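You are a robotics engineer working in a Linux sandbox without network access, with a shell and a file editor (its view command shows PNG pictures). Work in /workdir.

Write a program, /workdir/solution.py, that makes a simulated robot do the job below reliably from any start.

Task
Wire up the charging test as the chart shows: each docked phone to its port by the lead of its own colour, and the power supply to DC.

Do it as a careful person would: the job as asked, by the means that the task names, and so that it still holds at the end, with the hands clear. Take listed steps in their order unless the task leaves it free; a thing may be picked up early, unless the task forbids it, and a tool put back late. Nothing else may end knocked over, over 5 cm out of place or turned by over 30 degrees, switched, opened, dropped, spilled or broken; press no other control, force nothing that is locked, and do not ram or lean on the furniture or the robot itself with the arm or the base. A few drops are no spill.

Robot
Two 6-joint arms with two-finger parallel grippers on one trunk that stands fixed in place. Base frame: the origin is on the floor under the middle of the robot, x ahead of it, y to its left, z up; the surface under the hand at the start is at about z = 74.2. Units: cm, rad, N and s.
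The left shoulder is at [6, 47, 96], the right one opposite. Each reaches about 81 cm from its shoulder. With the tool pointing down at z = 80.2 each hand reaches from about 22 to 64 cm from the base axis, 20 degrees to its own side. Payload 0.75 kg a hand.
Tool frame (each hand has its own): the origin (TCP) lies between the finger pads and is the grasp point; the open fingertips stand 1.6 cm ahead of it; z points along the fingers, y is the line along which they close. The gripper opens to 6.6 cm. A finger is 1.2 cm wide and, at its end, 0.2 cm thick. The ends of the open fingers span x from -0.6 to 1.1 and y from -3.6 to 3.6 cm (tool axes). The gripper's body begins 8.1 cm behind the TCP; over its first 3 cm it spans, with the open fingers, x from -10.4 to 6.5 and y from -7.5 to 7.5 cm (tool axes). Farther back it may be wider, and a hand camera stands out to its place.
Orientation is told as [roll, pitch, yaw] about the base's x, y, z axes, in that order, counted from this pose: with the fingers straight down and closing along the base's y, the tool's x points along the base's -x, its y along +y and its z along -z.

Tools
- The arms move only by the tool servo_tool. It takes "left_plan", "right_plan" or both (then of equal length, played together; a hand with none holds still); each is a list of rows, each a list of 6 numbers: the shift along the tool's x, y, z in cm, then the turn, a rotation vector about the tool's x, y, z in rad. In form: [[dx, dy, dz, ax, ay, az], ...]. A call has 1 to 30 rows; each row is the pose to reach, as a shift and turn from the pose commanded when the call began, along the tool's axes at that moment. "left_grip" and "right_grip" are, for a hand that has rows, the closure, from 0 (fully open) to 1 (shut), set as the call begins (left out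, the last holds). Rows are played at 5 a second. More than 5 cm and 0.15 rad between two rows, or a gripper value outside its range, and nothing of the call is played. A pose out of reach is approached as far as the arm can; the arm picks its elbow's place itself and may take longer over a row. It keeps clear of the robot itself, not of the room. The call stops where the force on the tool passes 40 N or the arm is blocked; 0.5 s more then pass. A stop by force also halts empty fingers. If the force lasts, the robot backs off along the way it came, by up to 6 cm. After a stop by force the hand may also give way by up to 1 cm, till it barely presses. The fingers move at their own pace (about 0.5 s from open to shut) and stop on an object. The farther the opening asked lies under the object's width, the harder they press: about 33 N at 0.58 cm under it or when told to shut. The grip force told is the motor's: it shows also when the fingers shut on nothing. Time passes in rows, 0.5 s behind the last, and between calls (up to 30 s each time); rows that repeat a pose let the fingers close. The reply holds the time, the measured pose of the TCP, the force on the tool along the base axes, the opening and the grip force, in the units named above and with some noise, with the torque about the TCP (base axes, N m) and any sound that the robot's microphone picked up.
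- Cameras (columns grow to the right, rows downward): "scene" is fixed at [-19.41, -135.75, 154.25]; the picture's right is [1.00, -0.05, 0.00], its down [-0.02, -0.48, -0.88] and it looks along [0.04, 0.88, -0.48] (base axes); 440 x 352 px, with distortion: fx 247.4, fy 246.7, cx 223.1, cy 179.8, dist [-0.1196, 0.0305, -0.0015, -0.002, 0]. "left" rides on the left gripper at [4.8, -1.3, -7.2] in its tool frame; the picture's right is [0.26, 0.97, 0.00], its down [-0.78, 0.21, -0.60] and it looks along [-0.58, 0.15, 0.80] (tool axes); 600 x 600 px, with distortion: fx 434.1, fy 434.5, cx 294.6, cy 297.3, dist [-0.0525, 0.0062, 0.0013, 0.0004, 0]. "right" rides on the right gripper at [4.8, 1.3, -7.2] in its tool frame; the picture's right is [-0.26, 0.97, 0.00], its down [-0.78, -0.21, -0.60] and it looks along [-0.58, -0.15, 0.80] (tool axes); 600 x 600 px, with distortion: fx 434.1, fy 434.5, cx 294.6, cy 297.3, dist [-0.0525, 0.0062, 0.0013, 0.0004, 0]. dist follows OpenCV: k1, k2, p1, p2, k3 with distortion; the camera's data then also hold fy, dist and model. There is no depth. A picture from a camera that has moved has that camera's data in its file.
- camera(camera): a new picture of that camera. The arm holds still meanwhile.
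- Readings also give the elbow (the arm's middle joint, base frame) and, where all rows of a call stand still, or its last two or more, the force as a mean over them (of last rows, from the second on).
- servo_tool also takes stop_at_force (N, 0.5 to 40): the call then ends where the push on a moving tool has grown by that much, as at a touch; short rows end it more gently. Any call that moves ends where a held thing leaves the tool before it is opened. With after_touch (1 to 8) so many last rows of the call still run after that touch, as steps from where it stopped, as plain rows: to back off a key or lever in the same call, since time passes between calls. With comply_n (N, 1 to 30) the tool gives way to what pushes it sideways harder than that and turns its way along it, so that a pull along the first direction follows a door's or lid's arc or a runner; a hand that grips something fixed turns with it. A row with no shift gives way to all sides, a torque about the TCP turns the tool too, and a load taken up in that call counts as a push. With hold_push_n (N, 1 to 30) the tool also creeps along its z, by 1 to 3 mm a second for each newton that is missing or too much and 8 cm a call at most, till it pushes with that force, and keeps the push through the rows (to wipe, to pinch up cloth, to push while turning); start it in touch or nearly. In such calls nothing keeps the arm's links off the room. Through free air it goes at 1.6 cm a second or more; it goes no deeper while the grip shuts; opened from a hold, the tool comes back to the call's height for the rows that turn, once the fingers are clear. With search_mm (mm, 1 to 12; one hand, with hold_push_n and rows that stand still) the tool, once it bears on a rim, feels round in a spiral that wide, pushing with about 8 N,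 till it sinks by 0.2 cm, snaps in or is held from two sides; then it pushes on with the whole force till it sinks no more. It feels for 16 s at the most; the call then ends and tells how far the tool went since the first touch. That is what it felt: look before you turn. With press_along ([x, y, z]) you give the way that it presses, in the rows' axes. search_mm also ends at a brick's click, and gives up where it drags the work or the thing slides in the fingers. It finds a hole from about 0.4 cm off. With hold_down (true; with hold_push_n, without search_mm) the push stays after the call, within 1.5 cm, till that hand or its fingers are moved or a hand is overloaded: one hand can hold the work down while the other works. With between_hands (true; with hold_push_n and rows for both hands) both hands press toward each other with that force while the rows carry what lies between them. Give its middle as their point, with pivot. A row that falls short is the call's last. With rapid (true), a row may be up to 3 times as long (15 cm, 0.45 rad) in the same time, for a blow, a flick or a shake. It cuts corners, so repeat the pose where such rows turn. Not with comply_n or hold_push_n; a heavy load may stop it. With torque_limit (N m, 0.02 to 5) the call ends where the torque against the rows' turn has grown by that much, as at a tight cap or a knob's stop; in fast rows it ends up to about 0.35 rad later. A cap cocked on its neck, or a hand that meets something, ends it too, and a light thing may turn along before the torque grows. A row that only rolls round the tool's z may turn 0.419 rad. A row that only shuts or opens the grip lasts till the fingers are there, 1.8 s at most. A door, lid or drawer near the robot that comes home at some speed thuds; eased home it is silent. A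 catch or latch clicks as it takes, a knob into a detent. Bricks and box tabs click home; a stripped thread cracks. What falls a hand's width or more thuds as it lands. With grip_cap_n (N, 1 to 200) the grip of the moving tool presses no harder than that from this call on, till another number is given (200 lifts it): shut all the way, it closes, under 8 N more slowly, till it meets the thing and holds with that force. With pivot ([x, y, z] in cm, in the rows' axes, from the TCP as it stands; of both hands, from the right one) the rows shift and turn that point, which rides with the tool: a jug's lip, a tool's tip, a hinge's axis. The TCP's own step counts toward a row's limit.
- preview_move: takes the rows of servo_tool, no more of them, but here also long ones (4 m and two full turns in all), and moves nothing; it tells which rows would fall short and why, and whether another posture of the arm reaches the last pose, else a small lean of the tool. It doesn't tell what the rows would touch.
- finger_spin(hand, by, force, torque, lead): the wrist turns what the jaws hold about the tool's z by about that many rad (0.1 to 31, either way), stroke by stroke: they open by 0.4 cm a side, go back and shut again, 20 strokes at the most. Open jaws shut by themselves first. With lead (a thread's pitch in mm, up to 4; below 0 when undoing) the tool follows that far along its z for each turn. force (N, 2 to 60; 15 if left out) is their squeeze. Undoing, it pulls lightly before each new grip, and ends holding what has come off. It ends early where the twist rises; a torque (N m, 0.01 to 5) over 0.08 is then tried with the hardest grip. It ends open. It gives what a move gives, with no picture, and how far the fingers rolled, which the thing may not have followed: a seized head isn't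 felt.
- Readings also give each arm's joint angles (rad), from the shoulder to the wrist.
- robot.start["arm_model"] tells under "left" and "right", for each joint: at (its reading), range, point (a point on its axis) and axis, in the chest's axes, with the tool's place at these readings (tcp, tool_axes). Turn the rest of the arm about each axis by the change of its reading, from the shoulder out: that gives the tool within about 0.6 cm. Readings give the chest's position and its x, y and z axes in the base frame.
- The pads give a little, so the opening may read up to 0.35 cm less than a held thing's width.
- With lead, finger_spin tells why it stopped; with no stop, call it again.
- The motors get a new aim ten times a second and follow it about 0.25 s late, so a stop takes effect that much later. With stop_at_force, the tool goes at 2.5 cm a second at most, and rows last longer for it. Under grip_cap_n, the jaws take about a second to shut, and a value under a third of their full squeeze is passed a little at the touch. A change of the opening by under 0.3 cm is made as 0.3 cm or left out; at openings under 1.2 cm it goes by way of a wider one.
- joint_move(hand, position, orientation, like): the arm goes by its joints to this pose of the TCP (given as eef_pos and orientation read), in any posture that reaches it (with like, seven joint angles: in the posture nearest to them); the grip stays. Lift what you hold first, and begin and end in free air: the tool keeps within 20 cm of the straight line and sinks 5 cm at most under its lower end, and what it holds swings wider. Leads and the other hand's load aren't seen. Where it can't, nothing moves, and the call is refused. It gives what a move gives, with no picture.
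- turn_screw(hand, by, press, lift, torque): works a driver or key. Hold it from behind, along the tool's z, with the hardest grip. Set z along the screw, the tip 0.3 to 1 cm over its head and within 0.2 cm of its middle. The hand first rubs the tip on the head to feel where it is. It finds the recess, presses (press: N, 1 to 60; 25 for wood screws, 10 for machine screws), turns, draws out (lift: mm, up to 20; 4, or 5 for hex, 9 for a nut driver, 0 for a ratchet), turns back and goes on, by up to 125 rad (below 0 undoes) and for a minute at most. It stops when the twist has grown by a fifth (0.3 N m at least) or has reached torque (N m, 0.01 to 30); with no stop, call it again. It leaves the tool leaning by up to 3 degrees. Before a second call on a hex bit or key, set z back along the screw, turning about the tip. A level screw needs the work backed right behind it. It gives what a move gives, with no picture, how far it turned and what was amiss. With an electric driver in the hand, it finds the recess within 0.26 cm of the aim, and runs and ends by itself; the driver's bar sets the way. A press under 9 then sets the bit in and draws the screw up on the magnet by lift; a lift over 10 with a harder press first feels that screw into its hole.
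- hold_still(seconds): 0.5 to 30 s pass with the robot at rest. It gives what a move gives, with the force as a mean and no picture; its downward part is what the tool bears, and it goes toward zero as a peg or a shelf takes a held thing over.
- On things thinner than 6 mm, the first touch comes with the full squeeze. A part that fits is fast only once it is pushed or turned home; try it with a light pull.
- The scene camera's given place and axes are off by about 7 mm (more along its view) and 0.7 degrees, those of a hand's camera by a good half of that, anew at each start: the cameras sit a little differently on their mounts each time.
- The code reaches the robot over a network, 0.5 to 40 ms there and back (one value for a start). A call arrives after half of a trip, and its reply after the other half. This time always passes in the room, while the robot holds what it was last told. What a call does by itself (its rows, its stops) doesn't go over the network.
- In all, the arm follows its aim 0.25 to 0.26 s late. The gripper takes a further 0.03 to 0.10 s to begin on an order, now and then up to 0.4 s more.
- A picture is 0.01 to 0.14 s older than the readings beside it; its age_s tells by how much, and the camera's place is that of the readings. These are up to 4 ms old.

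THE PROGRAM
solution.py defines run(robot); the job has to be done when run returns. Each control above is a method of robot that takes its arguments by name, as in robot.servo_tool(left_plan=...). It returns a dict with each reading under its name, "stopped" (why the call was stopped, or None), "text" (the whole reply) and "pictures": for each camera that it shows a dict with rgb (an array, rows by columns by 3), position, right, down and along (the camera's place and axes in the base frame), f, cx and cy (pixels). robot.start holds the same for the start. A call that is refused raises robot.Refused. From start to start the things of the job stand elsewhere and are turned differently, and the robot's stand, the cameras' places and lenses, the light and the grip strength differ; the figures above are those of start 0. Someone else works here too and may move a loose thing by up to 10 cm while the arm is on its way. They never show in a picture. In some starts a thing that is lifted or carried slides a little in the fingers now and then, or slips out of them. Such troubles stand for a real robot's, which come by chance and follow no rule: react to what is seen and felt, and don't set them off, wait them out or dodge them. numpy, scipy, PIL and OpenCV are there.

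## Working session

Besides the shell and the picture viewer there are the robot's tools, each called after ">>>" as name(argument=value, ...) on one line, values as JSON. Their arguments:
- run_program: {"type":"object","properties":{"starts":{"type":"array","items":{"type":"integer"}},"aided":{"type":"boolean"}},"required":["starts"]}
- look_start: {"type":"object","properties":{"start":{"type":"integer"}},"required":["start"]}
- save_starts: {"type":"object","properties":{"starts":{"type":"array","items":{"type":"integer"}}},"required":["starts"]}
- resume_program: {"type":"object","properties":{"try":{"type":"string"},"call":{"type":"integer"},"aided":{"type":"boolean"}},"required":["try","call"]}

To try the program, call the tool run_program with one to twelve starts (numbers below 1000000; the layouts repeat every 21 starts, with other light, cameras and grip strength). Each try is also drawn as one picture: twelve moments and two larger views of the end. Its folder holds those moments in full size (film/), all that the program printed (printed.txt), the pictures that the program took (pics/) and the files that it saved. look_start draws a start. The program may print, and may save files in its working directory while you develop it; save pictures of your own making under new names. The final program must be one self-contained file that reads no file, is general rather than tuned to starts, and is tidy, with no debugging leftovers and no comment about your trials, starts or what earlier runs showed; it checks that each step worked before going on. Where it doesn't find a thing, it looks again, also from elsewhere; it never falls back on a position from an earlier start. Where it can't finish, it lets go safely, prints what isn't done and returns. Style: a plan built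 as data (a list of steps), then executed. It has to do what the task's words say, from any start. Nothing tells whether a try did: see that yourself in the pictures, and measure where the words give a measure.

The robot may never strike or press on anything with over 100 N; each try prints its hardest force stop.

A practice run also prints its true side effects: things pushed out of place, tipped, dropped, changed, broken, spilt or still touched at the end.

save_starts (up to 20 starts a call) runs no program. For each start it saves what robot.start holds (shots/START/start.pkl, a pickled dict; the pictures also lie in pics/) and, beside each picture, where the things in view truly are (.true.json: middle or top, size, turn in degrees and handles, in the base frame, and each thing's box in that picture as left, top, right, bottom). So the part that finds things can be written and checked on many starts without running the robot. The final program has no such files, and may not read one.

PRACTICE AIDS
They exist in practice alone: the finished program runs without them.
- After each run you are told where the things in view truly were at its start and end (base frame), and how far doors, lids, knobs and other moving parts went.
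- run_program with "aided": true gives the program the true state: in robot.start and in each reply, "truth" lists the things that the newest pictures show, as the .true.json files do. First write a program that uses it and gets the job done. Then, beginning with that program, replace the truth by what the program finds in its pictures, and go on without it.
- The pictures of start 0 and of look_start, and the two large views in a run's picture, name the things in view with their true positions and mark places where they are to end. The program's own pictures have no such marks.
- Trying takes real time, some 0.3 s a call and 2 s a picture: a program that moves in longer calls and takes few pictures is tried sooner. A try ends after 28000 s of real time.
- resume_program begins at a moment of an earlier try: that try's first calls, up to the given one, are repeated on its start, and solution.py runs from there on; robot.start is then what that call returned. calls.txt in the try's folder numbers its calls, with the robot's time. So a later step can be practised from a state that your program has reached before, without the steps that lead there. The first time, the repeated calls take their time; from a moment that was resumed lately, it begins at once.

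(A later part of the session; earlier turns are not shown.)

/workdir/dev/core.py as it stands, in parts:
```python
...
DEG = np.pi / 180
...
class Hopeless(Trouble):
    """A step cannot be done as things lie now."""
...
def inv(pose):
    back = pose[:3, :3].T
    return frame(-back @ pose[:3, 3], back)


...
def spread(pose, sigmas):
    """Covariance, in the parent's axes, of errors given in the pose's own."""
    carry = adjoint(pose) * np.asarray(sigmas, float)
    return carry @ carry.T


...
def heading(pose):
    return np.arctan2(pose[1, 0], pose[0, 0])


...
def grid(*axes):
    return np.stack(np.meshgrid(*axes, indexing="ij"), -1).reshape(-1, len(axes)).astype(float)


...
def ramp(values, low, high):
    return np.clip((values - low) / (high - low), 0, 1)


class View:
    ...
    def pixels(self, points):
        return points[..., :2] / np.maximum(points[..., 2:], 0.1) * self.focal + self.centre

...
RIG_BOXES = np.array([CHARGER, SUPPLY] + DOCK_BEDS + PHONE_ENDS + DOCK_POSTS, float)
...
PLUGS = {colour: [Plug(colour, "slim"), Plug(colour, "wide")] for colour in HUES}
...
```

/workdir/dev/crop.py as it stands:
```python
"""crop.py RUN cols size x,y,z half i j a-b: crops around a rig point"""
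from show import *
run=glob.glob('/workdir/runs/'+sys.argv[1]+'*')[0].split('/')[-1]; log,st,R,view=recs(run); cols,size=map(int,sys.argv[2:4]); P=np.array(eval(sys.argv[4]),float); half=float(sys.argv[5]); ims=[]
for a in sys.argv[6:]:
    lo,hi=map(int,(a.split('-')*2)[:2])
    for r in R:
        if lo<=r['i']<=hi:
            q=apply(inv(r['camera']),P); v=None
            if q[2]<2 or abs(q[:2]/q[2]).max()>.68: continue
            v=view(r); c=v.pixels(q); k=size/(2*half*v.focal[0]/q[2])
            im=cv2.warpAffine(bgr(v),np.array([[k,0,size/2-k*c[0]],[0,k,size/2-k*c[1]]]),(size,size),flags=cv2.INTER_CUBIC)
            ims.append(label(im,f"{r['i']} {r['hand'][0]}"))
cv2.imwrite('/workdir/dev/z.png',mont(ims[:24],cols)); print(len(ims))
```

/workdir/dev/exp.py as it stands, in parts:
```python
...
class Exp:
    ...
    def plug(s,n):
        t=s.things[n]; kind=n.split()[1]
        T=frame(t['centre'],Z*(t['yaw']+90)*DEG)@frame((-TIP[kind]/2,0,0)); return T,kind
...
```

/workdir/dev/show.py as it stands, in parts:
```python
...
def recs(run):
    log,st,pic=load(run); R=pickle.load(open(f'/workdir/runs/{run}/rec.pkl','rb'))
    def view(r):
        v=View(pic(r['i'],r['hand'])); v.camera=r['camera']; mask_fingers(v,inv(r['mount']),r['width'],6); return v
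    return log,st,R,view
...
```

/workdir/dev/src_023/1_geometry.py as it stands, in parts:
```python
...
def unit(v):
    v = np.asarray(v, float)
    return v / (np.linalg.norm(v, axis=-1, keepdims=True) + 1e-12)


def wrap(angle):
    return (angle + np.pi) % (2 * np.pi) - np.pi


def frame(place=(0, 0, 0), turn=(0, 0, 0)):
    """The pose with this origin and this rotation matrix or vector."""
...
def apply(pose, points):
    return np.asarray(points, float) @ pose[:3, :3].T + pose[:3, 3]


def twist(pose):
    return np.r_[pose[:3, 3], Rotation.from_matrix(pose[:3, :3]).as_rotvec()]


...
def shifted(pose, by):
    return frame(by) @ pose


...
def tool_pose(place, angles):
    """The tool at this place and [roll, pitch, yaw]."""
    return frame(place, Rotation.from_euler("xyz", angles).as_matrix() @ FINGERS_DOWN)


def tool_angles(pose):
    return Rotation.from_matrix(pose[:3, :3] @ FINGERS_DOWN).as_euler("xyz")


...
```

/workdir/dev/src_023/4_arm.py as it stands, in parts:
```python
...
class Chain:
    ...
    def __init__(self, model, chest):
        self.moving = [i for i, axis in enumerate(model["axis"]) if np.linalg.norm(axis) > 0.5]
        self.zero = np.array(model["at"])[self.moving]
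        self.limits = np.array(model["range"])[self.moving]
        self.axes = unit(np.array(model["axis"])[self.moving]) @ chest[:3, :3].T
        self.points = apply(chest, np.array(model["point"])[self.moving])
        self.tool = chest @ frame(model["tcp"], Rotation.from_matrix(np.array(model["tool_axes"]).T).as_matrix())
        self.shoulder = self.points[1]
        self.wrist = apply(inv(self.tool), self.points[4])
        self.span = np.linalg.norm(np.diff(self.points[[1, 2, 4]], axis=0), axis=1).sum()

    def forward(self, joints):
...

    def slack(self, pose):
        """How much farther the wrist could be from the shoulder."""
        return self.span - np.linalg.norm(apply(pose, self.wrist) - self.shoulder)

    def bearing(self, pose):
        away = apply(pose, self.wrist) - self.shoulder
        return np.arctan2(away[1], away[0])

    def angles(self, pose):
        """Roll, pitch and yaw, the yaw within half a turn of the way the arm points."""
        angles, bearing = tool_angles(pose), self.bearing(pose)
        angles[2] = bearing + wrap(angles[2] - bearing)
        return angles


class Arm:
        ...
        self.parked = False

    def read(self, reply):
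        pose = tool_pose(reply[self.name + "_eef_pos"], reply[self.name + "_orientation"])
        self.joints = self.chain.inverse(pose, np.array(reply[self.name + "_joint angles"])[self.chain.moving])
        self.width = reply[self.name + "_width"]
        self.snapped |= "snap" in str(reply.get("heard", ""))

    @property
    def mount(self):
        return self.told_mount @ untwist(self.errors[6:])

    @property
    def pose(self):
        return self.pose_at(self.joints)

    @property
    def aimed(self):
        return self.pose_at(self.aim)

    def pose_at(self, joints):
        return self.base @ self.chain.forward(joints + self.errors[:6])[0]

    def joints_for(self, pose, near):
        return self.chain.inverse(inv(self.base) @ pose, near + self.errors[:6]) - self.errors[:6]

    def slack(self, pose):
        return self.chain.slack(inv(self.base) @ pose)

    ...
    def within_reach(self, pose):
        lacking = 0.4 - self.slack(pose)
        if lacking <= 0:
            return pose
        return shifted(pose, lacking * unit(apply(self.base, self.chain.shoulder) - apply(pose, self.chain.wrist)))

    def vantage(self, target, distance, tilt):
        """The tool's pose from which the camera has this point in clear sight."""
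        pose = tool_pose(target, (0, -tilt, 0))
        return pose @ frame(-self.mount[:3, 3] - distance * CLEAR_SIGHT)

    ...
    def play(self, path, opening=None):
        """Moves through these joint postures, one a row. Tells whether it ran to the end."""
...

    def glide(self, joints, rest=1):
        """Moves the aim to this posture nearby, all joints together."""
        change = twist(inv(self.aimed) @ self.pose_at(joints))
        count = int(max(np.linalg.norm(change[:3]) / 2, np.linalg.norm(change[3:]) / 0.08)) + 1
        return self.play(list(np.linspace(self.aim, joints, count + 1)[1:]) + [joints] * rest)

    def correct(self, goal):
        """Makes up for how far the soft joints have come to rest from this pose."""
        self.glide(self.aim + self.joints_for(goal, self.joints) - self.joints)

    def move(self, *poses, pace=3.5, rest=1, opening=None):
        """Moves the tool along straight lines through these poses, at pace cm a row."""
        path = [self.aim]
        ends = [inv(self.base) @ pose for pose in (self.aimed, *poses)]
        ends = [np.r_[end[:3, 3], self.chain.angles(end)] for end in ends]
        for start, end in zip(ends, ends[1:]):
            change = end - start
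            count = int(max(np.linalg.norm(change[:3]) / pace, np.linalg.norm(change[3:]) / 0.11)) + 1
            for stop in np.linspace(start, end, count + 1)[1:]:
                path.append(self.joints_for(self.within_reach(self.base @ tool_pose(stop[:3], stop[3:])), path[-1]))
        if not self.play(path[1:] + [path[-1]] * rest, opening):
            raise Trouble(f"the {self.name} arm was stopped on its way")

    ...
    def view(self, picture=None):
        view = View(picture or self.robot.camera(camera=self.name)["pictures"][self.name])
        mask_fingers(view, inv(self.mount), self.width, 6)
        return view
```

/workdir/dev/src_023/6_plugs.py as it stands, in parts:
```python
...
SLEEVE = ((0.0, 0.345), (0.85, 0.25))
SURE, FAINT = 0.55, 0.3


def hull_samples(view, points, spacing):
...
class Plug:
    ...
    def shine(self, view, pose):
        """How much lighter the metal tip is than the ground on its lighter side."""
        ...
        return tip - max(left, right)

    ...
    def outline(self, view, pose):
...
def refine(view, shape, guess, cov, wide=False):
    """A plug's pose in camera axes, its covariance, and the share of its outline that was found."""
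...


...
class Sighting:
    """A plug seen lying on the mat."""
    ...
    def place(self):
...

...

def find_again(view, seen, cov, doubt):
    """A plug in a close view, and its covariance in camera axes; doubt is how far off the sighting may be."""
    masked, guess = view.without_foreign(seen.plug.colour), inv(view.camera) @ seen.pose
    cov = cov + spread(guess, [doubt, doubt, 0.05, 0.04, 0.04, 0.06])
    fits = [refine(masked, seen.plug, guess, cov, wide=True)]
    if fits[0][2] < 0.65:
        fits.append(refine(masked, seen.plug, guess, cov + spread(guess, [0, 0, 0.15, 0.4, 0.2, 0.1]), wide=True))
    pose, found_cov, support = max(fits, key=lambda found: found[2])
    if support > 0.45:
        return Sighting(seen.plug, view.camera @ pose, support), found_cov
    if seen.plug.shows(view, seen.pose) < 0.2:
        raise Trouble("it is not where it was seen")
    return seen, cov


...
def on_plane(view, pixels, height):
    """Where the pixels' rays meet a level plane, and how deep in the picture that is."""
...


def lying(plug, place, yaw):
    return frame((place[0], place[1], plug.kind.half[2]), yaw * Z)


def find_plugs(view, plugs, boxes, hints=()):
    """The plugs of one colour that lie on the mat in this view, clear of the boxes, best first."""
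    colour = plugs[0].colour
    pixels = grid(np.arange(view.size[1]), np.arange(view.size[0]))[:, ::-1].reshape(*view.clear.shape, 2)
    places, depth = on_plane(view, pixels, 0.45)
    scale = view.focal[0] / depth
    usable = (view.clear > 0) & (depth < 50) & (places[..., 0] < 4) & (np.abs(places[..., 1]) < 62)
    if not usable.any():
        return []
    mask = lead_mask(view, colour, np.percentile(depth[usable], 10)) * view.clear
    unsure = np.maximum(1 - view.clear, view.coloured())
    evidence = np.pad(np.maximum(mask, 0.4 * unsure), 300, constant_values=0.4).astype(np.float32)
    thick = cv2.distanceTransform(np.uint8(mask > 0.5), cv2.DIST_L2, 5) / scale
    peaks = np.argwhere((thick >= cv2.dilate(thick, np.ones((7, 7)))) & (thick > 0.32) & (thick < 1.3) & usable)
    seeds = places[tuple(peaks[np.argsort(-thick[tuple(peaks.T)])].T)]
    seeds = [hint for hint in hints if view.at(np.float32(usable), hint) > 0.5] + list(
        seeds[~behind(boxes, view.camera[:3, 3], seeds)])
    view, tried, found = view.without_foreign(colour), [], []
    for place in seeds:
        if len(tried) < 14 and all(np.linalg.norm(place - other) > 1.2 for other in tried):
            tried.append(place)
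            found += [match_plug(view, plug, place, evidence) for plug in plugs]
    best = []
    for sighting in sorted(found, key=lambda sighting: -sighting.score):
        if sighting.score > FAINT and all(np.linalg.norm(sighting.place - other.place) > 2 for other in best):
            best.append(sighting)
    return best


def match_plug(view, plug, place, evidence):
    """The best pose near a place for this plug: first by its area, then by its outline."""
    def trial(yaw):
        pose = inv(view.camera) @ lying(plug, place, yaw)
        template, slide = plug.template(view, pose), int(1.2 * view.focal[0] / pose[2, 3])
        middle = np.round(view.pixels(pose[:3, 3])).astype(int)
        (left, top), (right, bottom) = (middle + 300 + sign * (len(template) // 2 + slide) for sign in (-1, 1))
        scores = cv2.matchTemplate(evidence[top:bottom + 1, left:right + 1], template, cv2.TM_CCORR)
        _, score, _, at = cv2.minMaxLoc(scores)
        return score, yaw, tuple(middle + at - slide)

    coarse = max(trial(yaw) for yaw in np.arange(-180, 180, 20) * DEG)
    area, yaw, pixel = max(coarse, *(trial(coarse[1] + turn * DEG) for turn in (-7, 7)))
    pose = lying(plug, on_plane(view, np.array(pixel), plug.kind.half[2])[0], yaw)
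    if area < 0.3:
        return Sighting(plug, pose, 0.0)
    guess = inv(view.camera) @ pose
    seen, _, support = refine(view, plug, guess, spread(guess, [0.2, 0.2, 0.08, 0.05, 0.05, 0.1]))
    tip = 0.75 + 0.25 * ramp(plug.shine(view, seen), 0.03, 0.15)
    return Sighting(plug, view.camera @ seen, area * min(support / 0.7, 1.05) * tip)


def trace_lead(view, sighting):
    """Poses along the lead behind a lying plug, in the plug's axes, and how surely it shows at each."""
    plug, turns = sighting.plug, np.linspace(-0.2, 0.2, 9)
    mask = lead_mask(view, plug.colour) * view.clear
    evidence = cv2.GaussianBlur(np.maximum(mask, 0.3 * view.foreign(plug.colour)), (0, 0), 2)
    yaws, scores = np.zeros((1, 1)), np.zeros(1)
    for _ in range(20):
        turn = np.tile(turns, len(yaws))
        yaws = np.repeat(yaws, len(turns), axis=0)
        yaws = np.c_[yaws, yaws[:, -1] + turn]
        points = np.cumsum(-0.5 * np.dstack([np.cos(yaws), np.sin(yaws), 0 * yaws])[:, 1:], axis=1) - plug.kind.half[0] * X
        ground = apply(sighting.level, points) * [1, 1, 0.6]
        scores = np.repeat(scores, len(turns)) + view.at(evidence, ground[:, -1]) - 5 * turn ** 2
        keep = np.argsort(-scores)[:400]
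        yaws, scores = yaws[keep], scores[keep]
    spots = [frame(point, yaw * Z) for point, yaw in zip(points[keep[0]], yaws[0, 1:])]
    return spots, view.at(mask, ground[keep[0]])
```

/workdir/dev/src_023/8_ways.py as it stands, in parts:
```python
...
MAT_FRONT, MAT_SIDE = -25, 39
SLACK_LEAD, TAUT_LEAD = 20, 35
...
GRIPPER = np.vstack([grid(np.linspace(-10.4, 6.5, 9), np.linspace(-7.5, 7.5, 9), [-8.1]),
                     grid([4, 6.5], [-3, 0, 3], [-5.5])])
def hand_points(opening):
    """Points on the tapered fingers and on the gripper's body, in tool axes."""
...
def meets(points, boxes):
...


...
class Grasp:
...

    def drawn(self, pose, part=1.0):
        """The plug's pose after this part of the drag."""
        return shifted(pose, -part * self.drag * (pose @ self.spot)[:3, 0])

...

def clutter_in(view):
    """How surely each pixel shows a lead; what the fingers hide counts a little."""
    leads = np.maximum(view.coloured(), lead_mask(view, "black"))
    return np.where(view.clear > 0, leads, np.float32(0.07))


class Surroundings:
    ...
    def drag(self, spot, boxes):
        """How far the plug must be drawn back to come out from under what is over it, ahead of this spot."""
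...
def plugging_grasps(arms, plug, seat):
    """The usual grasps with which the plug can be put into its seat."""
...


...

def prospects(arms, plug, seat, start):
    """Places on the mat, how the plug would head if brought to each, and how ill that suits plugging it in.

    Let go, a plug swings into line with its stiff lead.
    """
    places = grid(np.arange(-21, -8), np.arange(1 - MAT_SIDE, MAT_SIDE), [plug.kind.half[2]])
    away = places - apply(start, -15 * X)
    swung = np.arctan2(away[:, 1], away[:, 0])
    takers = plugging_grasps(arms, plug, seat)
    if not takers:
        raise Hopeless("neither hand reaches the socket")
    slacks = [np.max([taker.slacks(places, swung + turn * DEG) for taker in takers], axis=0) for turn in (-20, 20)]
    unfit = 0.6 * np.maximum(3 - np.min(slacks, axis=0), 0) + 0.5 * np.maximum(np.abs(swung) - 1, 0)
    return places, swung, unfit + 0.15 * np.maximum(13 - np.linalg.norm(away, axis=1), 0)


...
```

```bash
cd /workdir/dev && python3 - <<'E'
import re
def sub(f,a,b,n=1):
    s=open(f).read(); assert s.count(a)>=1,(f,a); assert n==0 or s.count(a)==n,(f,a,s.count(a)); open(f,'w').write(s.replace(a,b))
f='src/4_arm.py'
sub(f,'''        self.span = np.linalg.norm(np.diff(self.points[[1, 2, 4]], axis=0), axis=1).sum()
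''','''        self.upper, self.lower = np.linalg.norm(np.diff(self.points[[1, 2, 4]], axis=0), axis=1)
        farthest = frame(turn=self.axes[1] * (self.limits[1, 1] - self.zero[1]))
        self.most_lean = np.arccos(unit(apply(farthest, self.points[2] - self.shoulder))[2])
''')
sub(f,'''    def slack(self, pose):
        """How much farther the wrist could be from the shoulder."""
        return self.span - np.linalg.norm(apply(pose, self.wrist) - self.shoulder)

    def bearing(self, pose):
        away = apply(pose, self.wrist) - self.shoulder
        return np.arctan2(away[1], away[0])

    def angles(self, pose):
        """Roll, pitch and yaw, the yaw within half a turn of the way the arm points."""
        angles, bearing = tool_angles(pose), self.bearing(pose)
        angles[2] = bearing + wrap(angles[2] - bearing)
        return angles
''','''    def leeway(self, poses, offsets):
        """For tool poses: how much farther the arm could reach, and how far its wrist is from locking."""
        away = (poses @ np.r_[self.wrist, 1])[..., :3] - self.shoulder
        out, up, lean = np.hypot(away[..., 0], away[..., 1]), away[..., 2], self.most_lean + offsets[1]
        slack = self.lower - np.hypot(out - self.upper * np.sin(lean), up - self.upper * np.cos(lean))
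        far = np.hypot(out, up)
        corner = (self.lower ** 2 + far ** 2 - self.upper ** 2) / (2 * self.lower * far)
        slope = np.arctan2(up, out) - np.arccos(np.minimum(corner, 1))
        ahead = unit(away * [1, 1, 0])
        aside, closing, fingers = np.cross(Z, ahead), poses[..., :3, 1], poses[..., :3, 2]
        bend = np.sin(slope) * (fingers * ahead).sum(-1) - np.cos(slope) * fingers[..., 2] - max(offsets[4], 0)
        sideways = np.abs((fingers * aside).sum(-1))
        roll = np.arccos(np.clip((closing * aside).sum(-1), -1, 1)) + np.arctan2(sideways, bend)
        return slack, np.minimum(bend + 3.5 * sideways ** 2 - 0.3, 2.9 - roll)

    def angles(self, pose):
        """Roll, pitch and yaw, the yaw within half a turn of the way the arm points."""
        angles, away = tool_angles(pose), apply(pose, self.wrist) - self.shoulder
        bearing = np.arctan2(away[1], away[0])
        angles[2] = bearing + wrap(angles[2] - bearing)
        return angles
''')
s=open(f).read()
a=s.index('    def slack(self, pose):\n        return self.chain.slack'); b=s.index('    def vantage(')
s=s[:a]+'''    def leeway(self, poses):
        return self.chain.leeway(inv(self.base) @ poses, self.errors)

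    def slack(self, pose):
        return self.leeway(pose)[0]

    def strain(self, poses):
        """How awkward poses are for the arm, by its reach and its wrist; endless if beyond either."""
        slack, ease = self.leeway(poses)
        cost = 0.5 * np.maximum(2.2 - slack, 0) - 0.01 * np.minimum(slack, 15) + 3 * np.maximum(0.2 - ease, 0)
        return np.where((slack > 0.5) & (ease > 0), cost, np.inf)

    def feasible(self, place, angles):
        """The tool at this place and these angles of the base, drawn within reach and tilted less if need be."""
        for pitch in np.r_[np.arange(angles[1], 0, 0.01), max(angles[1], 0)]:
            pose = self.base @ tool_pose(place, (angles[0], pitch, angles[2]))
            slack, ease = self.leeway(pose)
            if ease > -0.06:
                break
        inward = unit(apply(self.base, self.chain.shoulder) - apply(pose, self.chain.wrist))
        return shifted(pose, max(0.2 - slack, 0) * inward)

'''+s[b:]
a=s.index('    def glide('); b=s.index('    def correct(')
s=s[:a]+'''    def between(self, start, end, shift, turn):
        """Postures from one to another, with the tool at most this shift and turn apart."""
        change = twist(inv(self.pose_at(start)) @ self.pose_at(end))
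        parts = np.linalg.norm(change[:3]) / shift, np.linalg.norm(change[3:]) / turn, np.abs(end - start).max() / 0.3
        return list(np.linspace(start, end, int(max(parts)) + 2)[1:])

    def glide(self, joints, rest=1):
        """Moves the aim to this posture nearby, all joints together."""
        return self.play(self.between(self.aim, joints, 2, 0.08) + [joints] * rest)

'''+s[b:]
s=s.replace('''                path.append(self.joints_for(self.within_reach(self.base @ tool_pose(stop[:3], stop[3:])), path[-1]))
''','''                path += self.between(path[-1], self.joints_for(self.feasible(stop[:3], stop[3:]), path[-1]), 4.8, 0.13)
''')
open(f,'w').write(s)
E
grep -n "slack\|strain\|\.level\|bearing" src/[6-9]*.py
```

```text
src/6_plugs.py:235:        ground = apply(sighting.level, points) * [1, 1, 0.6]
src/8_ways.py:63:    def strain(self, pose, boxes=RIG_BOXES):
src/8_ways.py:68:        return self.arm.strain(pose @ self.tool)
src/8_ways.py:70:    def plugging_strain(self, seat):
src/8_ways.py:71:        return self.strain(shifted(seat, 0.15 * X))
src/8_ways.py:73:    def slacks(self, places, yaws):
src/8_ways.py:74:        """The arm's slack for each of many poses of the plug on the mat."""
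src/8_ways.py:90:        self.view, self.plug, self.pose = view, sighting.plug, sighting.level
src/8_ways.py:151:    return [grasp for grasp in grasps if grasp.plugging_strain(seat) < np.inf]
src/8_ways.py:156:    plug, pose = sighting.plug, sighting.level
src/8_ways.py:170:        if cost - 0.3 < best and grasp.arm.slack(pose @ grasp.tool) > 0:
src/8_ways.py:173:            cost += max(grasp.strain(grasp.drawn(pose, part), boxes) for part in parts)
src/8_ways.py:174:            cost += grasp.plugging_strain(seat) if direct else 0
src/8_ways.py:191:    slacks = [np.max([taker.slacks(places, swung + turn * DEG) for taker in takers], axis=0) for turn in (-20, 20)]
src/8_ways.py:192:    unfit = 0.6 * np.maximum(3 - np.min(slacks, axis=0), 0) + 0.5 * np.maximum(np.abs(swung) - 1, 0)
src/8_ways.py:199:    if not takers or any(taker.arm.slack(sighting.level @ taker.tool) > 3 for taker in takers):
src/8_ways.py:201:    places, _, unfit = prospects(arms, sighting.plug, seat, sighting.level)
src/8_ways.py:214:    costs[grasp.slacks(places, yaws) < 1.2] = np.inf
src/9_job.py:35:        return max(self.arms, key=lambda arm: arm.slack(tool_pose(point, (0, 0, 0))))
src/9_job.py:45:        self.use(arm).travel(next((pose for pose in poses if arm.slack(pose) > 0), poses[-1]), opening=OPEN_WIDTH)
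src/9_job.py:159:            if grasp.strain(places[index], self.boxes) < np.inf:
src/9_job.py:234:        if blocked or self.arm.slack(seated) < 0.3 or tool_angles(seated)[1] < -54 * DEG:
src/9_job.py:327:    if grasp.strain(shifted(pose, back), bench.boxes) < np.inf and pose[0, 3] + back[0] > MAT_FRONT:
src/9_job.py:344:    arm.travel(shifted(seen.level @ grasp.tool, 4 * Z), 10, opening=grasp.opening)
src/9_job.py:348:        goal = shifted(seen.level @ grasp.tool, 1.1 * Z)
src/9_job.py:366:            flatten(bench, grasp, sighting.level, (-1) ** go)
src/9_job.py:369:            start, way = arm.pose, (grasp.drawn(sighting.level) - sighting.level)[:3, 3]
src/9_job.py:415:    start, end = first.socket[:2, 3] - (3, 0), apply(moved.level, -11 * X)[:2]
src/9_job.py:465:    arm, start = grasp.arm, grasp.drawn(sighting.level)
```

```bash
cd /workdir/dev && cat > ed.py <<'E'
def sub(f,a,b,n=1):
    f='/workdir/dev/src/'+f; s=open(f).read(); assert s.count(a)==n,(f,a,s.count(a)); open(f,'w').write(s.replace(a,b))
def span(f,a,b,new):
    f='/workdir/dev/src/'+f; s=open(f).read(); assert s.count(a)==1,(f,a,s.count(a)); i=s.index(a); j=s.index(b,i+1) if b else len(s); open(f,'w').write(s[:i]+new+s[j:])
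E
python3 - <<'E'
from ed import *
f='4_arm.py'
span(f,'    def strain(self, poses):','    def feasible','''    def strain(self, poses, beyond=np.inf):
        """How awkward poses are for the arm, by its reach and its wrist; this much more if beyond either."""
        slack, ease = self.leeway(poses)
        cost = 0.5 * np.maximum(2.2 - slack, 0) - 0.01 * np.minimum(slack, 15) + 3 * np.maximum(0.2 - ease, 0)
        return cost + np.where((slack > 0.5) & (ease > 0), 0, beyond)

''')
f='8_ways.py'
span(f,'    def drawn(self','def clutter_in','''    def pose_of(self, sighting):
        """The plug's pose that this grasp goes by."""
        return sighting.stance if self.by_body else sighting.level

    def drawn(self, pose, part=1.0):
        """The plug's pose after this part of the drag."""
        return shifted(pose, -part * self.drag * unit((pose @ self.spot)[:3, 0] * [1, 1, 0]))

    def strain(self, pose, boxes=RIG_BOXES):
        """How awkward it is to come down on the plug at this pose; endless if the hand would meet anything."""
        points = apply(pose @ self.tool, hand_points(self.opening))
        if points[-len(GRIPPER):, 2].min() < 0 or meets(points + np.arange(5)[:, None, None] * Z, boxes):
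            return np.inf
        return self.arm.strain(pose @ self.tool)

    def plugging_strain(self, seat):
        return max(self.strain(shifted(seat, 0.15 * X)), self.arm.strain(shifted(seat, -3 * X) @ self.tool))


''')
sub(f,'''    plug, pose = sighting.plug, sighting.level
    holds''','''    plug = sighting.plug
    holds''')
sub(f,'''        if cost - 0.3 < best and grasp.arm.slack(pose @ grasp.tool) > 0:
''','''        pose = grasp.pose_of(sighting)
        if cost - 0.3 < best and grasp.arm.strain(pose @ grasp.tool) < np.inf:
''')
span(f,'def prospects(',None,'''def level_poses(places, yaws):
    poses = np.tile(np.eye(4), (len(places), 1, 1))
    poses[:, :3, :3], poses[:, :3, 3] = Rotation.from_rotvec(yaws[:, None] * Z).as_matrix(), places
    return poses


def prospects(arms, plug, seat, start):
    """Places on the mat, how the plug would head if brought to each, and how ill that suits plugging it in.

    Let go, a plug swings into line with its stiff lead.
    """
    places = grid(np.arange(-21, -8), np.arange(1 - MAT_SIDE, MAT_SIDE), [plug.kind.half[2]])
    away = places - apply(start, -15 * X)
    swung = np.arctan2(away[:, 1], away[:, 0])
    takers = plugging_grasps(arms, plug, seat)
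    if not takers:
        raise Hopeless("neither hand reaches the socket")
    ways = np.array([level_poses(places, swung + turn * DEG) for turn in (-20, 20)])
    strains = [taker.arm.strain(ways @ taker.tool, 0.3) + taker.plugging_strain(seat) for taker in takers]
    unfit = 1.2 * np.min(strains, axis=0).max(0) + 0.5 * np.maximum(np.abs(swung) - 1, 0)
    return places, swung, unfit + 0.15 * np.maximum(13 - np.linalg.norm(away, axis=1), 0)


def handover(arms, sighting, seat):
    """Where a plug will have to be set down on the way to its seat; None if one hand can do it all."""
    takers = plugging_grasps(arms, sighting.plug, seat)
    if not takers or any(taker.arm.strain(sighting.level @ taker.tool) < 0.4 for taker in takers):
        return None
    places, _, unfit = prospects(arms, sighting.plug, seat, sighting.level)
    return places[np.argmin(unfit + 0.04 * np.linalg.norm(places - sighting.place, axis=1))]


def resting_places(arms, grasp, seat, start, tethers):
    """The poses on the mat to which this grasp may best bring the plug, and what speaks against each.

    A tether is where the lead's other end is fast. Far from it, a looped lead twists the plug onto its edge.
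    """
    places, swung, unfit = prospects(arms, grasp.plug, seat, start)
    poses = level_poses(places, np.clip(swung, -75 * DEG, 75 * DEG))
    far = np.linalg.norm(places - start[:3, 3], axis=1)
    costs = unfit + 0.04 * far if grasp.by_body else 0.1 * unfit + 0.2 * far
    costs += 0.3 * grasp.arm.strain(poses @ grasp.tool)
    for tether in tethers:
        spans = np.linalg.norm(places - tether, axis=1)
        costs += 0.12 * np.maximum(spans - SLACK_LEAD, 0) + 2 * np.maximum(spans - TAUT_LEAD, 0)
    best = np.argsort(costs)[:130]
    return poses[best], costs[best]


''')
f='6_plugs.py'
span(f,'    @property\n    def level(self):','def find_again','''    @property
    def level(self):
        """The pose of the plug laid flat where it is."""
        return lying(self.plug, self.place, heading(self.pose))

    @property
    def stance(self):
        """The pose with any roll or slight pitch left out."""
        pitch = -np.arcsin(self.pose[2, 0])
        return frame(self.place, heading(self.pose) * Z) @ frame(turn=pitch * ramp(abs(pitch), 0.1, 0.2) * Y)


''')
span(f,'def lying(','def find_plugs','''def lying(plug, place, yaw, pitch=0.0):
    height = plug.kind.half[2] * np.cos(pitch) + plug.kind.half[0] * np.sin(pitch)
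    return frame((place[0], place[1], height), yaw * Z) @ frame(turn=pitch * Y)


''')
sub(f,'''            found += [match_plug(view, plug, place, evidence) for plug in plugs]
''','''            flat = [match_plug(view, plug, place, evidence, 0) for plug in plugs]
            unclear = 0.15 < max(sighting.score for sighting in flat) < 0.7
            found += flat + [match_plug(view, plug, place, evidence, DROOP) for plug in plugs if unclear]
''')
sub(f,'SURE, FAINT = 0.55, 0.3\n','SURE, FAINT = 0.55, 0.3\nDROOP = 22 * DEG\n')
span(f,'def match_plug(','def trace_lead','''def match_plug(view, plug, place, evidence, pitch):
    """The best pose near a place for this plug, with its tail this much up: first by its area, then by its outline."""
    def trial(yaw):
        pose = inv(view.camera) @ lying(plug, place, yaw, pitch)
        template, slide = plug.template(view, pose), int(1.2 * view.focal[0] / pose[2, 3])
        middle = np.round(view.pixels(pose[:3, 3])).astype(int)
        (left, top), (right, bottom) = (middle + 300 + sign * (len(template) // 2 + slide) for sign in (-1, 1))
        scores = cv2.matchTemplate(evidence[top:bottom + 1, left:right + 1], template, cv2.TM_CCORR)
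        _, score, _, at = cv2.minMaxLoc(scores)
        return score, yaw, tuple(middle + at - slide)

    coarse = max(trial(yaw) for yaw in np.arange(-180, 180, 20) * DEG)
    area, yaw, pixel = max(coarse, *(trial(coarse[1] + turn * DEG) for turn in (-7, 7)))
    pose = lying(plug, on_plane(view, np.array(pixel), lying(plug, place, 0, pitch)[2, 3])[0], yaw, pitch)
    if area < 0.3:
        return Sighting(plug, pose, 0.0)
    guess, loose = inv(view.camera) @ pose, 0.05 + 0.2 * pitch
    seen, _, support = refine(view, plug, guess, spread(guess, [0.2, 0.2, 0.08, loose, loose, 0.1]))
    tip = 0.85 if pitch else 0.75 + 0.25 * ramp(plug.shine(view, seen), 0.03, 0.15)
    return Sighting(plug, view.camera @ seen, area * min(support / 0.7, 1.05) * tip)


''')
E
sh build.sh; cat > t21.py <<'E'
from show import *
import core as C, importlib.util
spec=importlib.util.spec_from_loader('old',None); import types; old=types.ModuleType('old'); sys.modules['old']=old
exec(''.join(open(f).read() for f in sorted(glob.glob('src_023/*.py'))),old.__dict__)
run,colour=sys.argv[1:3]; log,st,R,view=recs(run); lo,hi=map(int,sys.argv[3].split('-'))
def f(o): return ['%s %.1f,%.1f y%.0f p%.0f (%.2f)'%(g.plug.name,*g.place[:2],heading(g.pose)/DEG,-np.arcsin(g.pose[2,0])/DEG,g.score) for g in o]
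for r in R:
    if lo<=r['i']<=hi and r['width']>6:
        v=view(r); t=time.time(); a=old.find_plugs(v,old.PLUGS[colour],RIG_BOXES); t1=time.time(); b=find_plugs(v,PLUGS[colour],RIG_BOXES)
        if a or b: print(r['i'],r['hand'][0],'%.1f %.1f'%(t1-t,time.time()-t1),*f(a),'|',*f(b))
E
python3 t21.py 023_start12 green 220-575
```

```text
226 r 0.2 0.3 wide -17.5,17.1 y26 p1 (0.72) slim -21.4,25.2 y28 p0 (0.36) | wide -17.5,17.1 y26 p1 (0.72) slim -21.3,25.1 y31 p24 (0.39)
228 r 0.1 0.1 wide -17.5,17.1 y26 p0 (0.81) | wide -17.5,17.1 y26 p0 (0.81)
241 r 0.2 0.3 slim -21.4,25.2 y26 p3 (0.93) wide -17.1,18.6 y20 p1 (0.31) | slim -21.4,25.2 y26 p3 (0.93) wide -17.2,18.7 y14 p21 (0.71)
244 l 0.2 0.2 slim -21.4,25.3 y26 p0 (0.94) wide -17.1,18.6 y20 p3 (0.48) | slim -21.4,25.3 y26 p0 (0.94) wide -17.2,18.7 y13 p22 (0.69)
249 r 0.1 0.1 wide -17.2,18.9 y7 p2 (0.45) | wide -17.2,18.7 y14 p21 (0.76)
272 l 0.2 0.3 slim -21.4,25.3 y26 p0 (0.99) wide -17.2,18.7 y15 p2 (0.58) | slim -21.4,25.3 y26 p0 (0.99) wide -17.2,18.7 y14 p21 (0.79)
288 r 0.2 0.3 slim -21.3,25.2 y26 p2 (0.75) wide -18.3,17.9 y21 p3 (0.37) | slim -21.3,25.2 y26 p2 (0.75) wide -18.4,18.0 y17 p22 (0.72)
290 r 0.1 0.1 wide -18.4,18.1 y13 p2 (0.70) | wide -18.4,18.1 y13 p2 (0.70)
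302 r 0.1 0.2 wide -10.9,13.1 y-5 p0 (0.45) | wide -10.9,13.1 y-5 p24 (0.81)
317 r 0.1 0.2 wide -12.2,13.2 y-4 p0 (0.45) | wide -12.2,13.2 y-3 p25 (0.78)
332 r 0.1 0.2 wide -13.7,13.2 y-5 p0 (0.48) | wide -13.6,13.2 y-4 p24 (0.81)
347 r 0.1 0.2 wide -15.1,13.1 y-2 p1 (0.47) | wide -15.1,13.1 y-2 p26 (0.76)
350 l 0.2 0.2 slim -21.4,25.3 y28 p0 (0.98) wide -15.1,13.1 y-3 p1 (0.49) | slim -21.4,25.3 y28 p0 (0.98) wide -15.1,13.1 y-2 p24 (0.77)
361 l 0.1 0.1 wide -15.3,13.5 y-14 p3 (0.44) | wide -15.4,13.3 y-3 p25 (0.76)
415 l 0.1 0.1 slim -20.9,24.6 y79 p-0 (0.97) | slim -20.9,24.6 y79 p-0 (0.97)
431 l 0.1 0.1 slim -17.1,31.1 y87 p-0 (0.98) | slim -17.1,31.1 y87 p-0 (0.98)
448 l 0.1 0.1 slim -17.2,29.7 y86 p-0 (0.98) | slim -17.2,29.7 y86 p-0 (0.98)
486 l 0.1 0.2 | wide 1.0,14.6 y1 p26 (0.33)
488 l 0.1 0.2 wide 1.0,12.5 y-0 p0 (0.35) | wide 0.0,13.1 y-9 p15 (0.38)
492 l 0.1 0.1 wide 1.0,13.5 y-2 p-4 (0.37) | wide 1.0,13.5 y-2 p-4 (0.37)
495 r 0.1 0.2 wide 0.1,15.9 y-2 p-3 (0.41) | wide 0.1,15.9 y-2 p-3 (0.41) wide -1.4,14.3 y169 p16 (0.39)
540 l 0.1 0.2 wide 0.7,12.9 y2 p-4 (0.52) | wide 0.7,12.9 y2 p-4 (0.52)
545 r 0.2 0.3 slim -13.6,9.0 y128 p1 (0.40) | slim -13.6,9.0 y128 p1 (0.40)
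551 r 0.1 0.1 slim -13.1,8.9 y126 p1 (0.79) | slim -13.1,8.9 y126 p1 (0.79)
573 r 0.2 0.2 slim -13.3,8.9 y127 p1 (0.81) | slim -13.3,8.9 y127 p1 (0.81)
```

```bash
cd /workdir/dev && python3 crop.py 023_start12 4 400 "(-14,11,0.5)" 12 361 415 488-495 540-551 573 && cp z.png z1.png && python3 crop.py 023_start2 4 400 "(-10,0,0.5)" 12 160-224 && python3 -c "
import cv2,numpy as np
a=cv2.imread('z1.png');b=cv2.imread('z.png');cv2.imwrite('z.png',np.vstack([a[:800],b[:1200]]))"
```

```text
4
11
```

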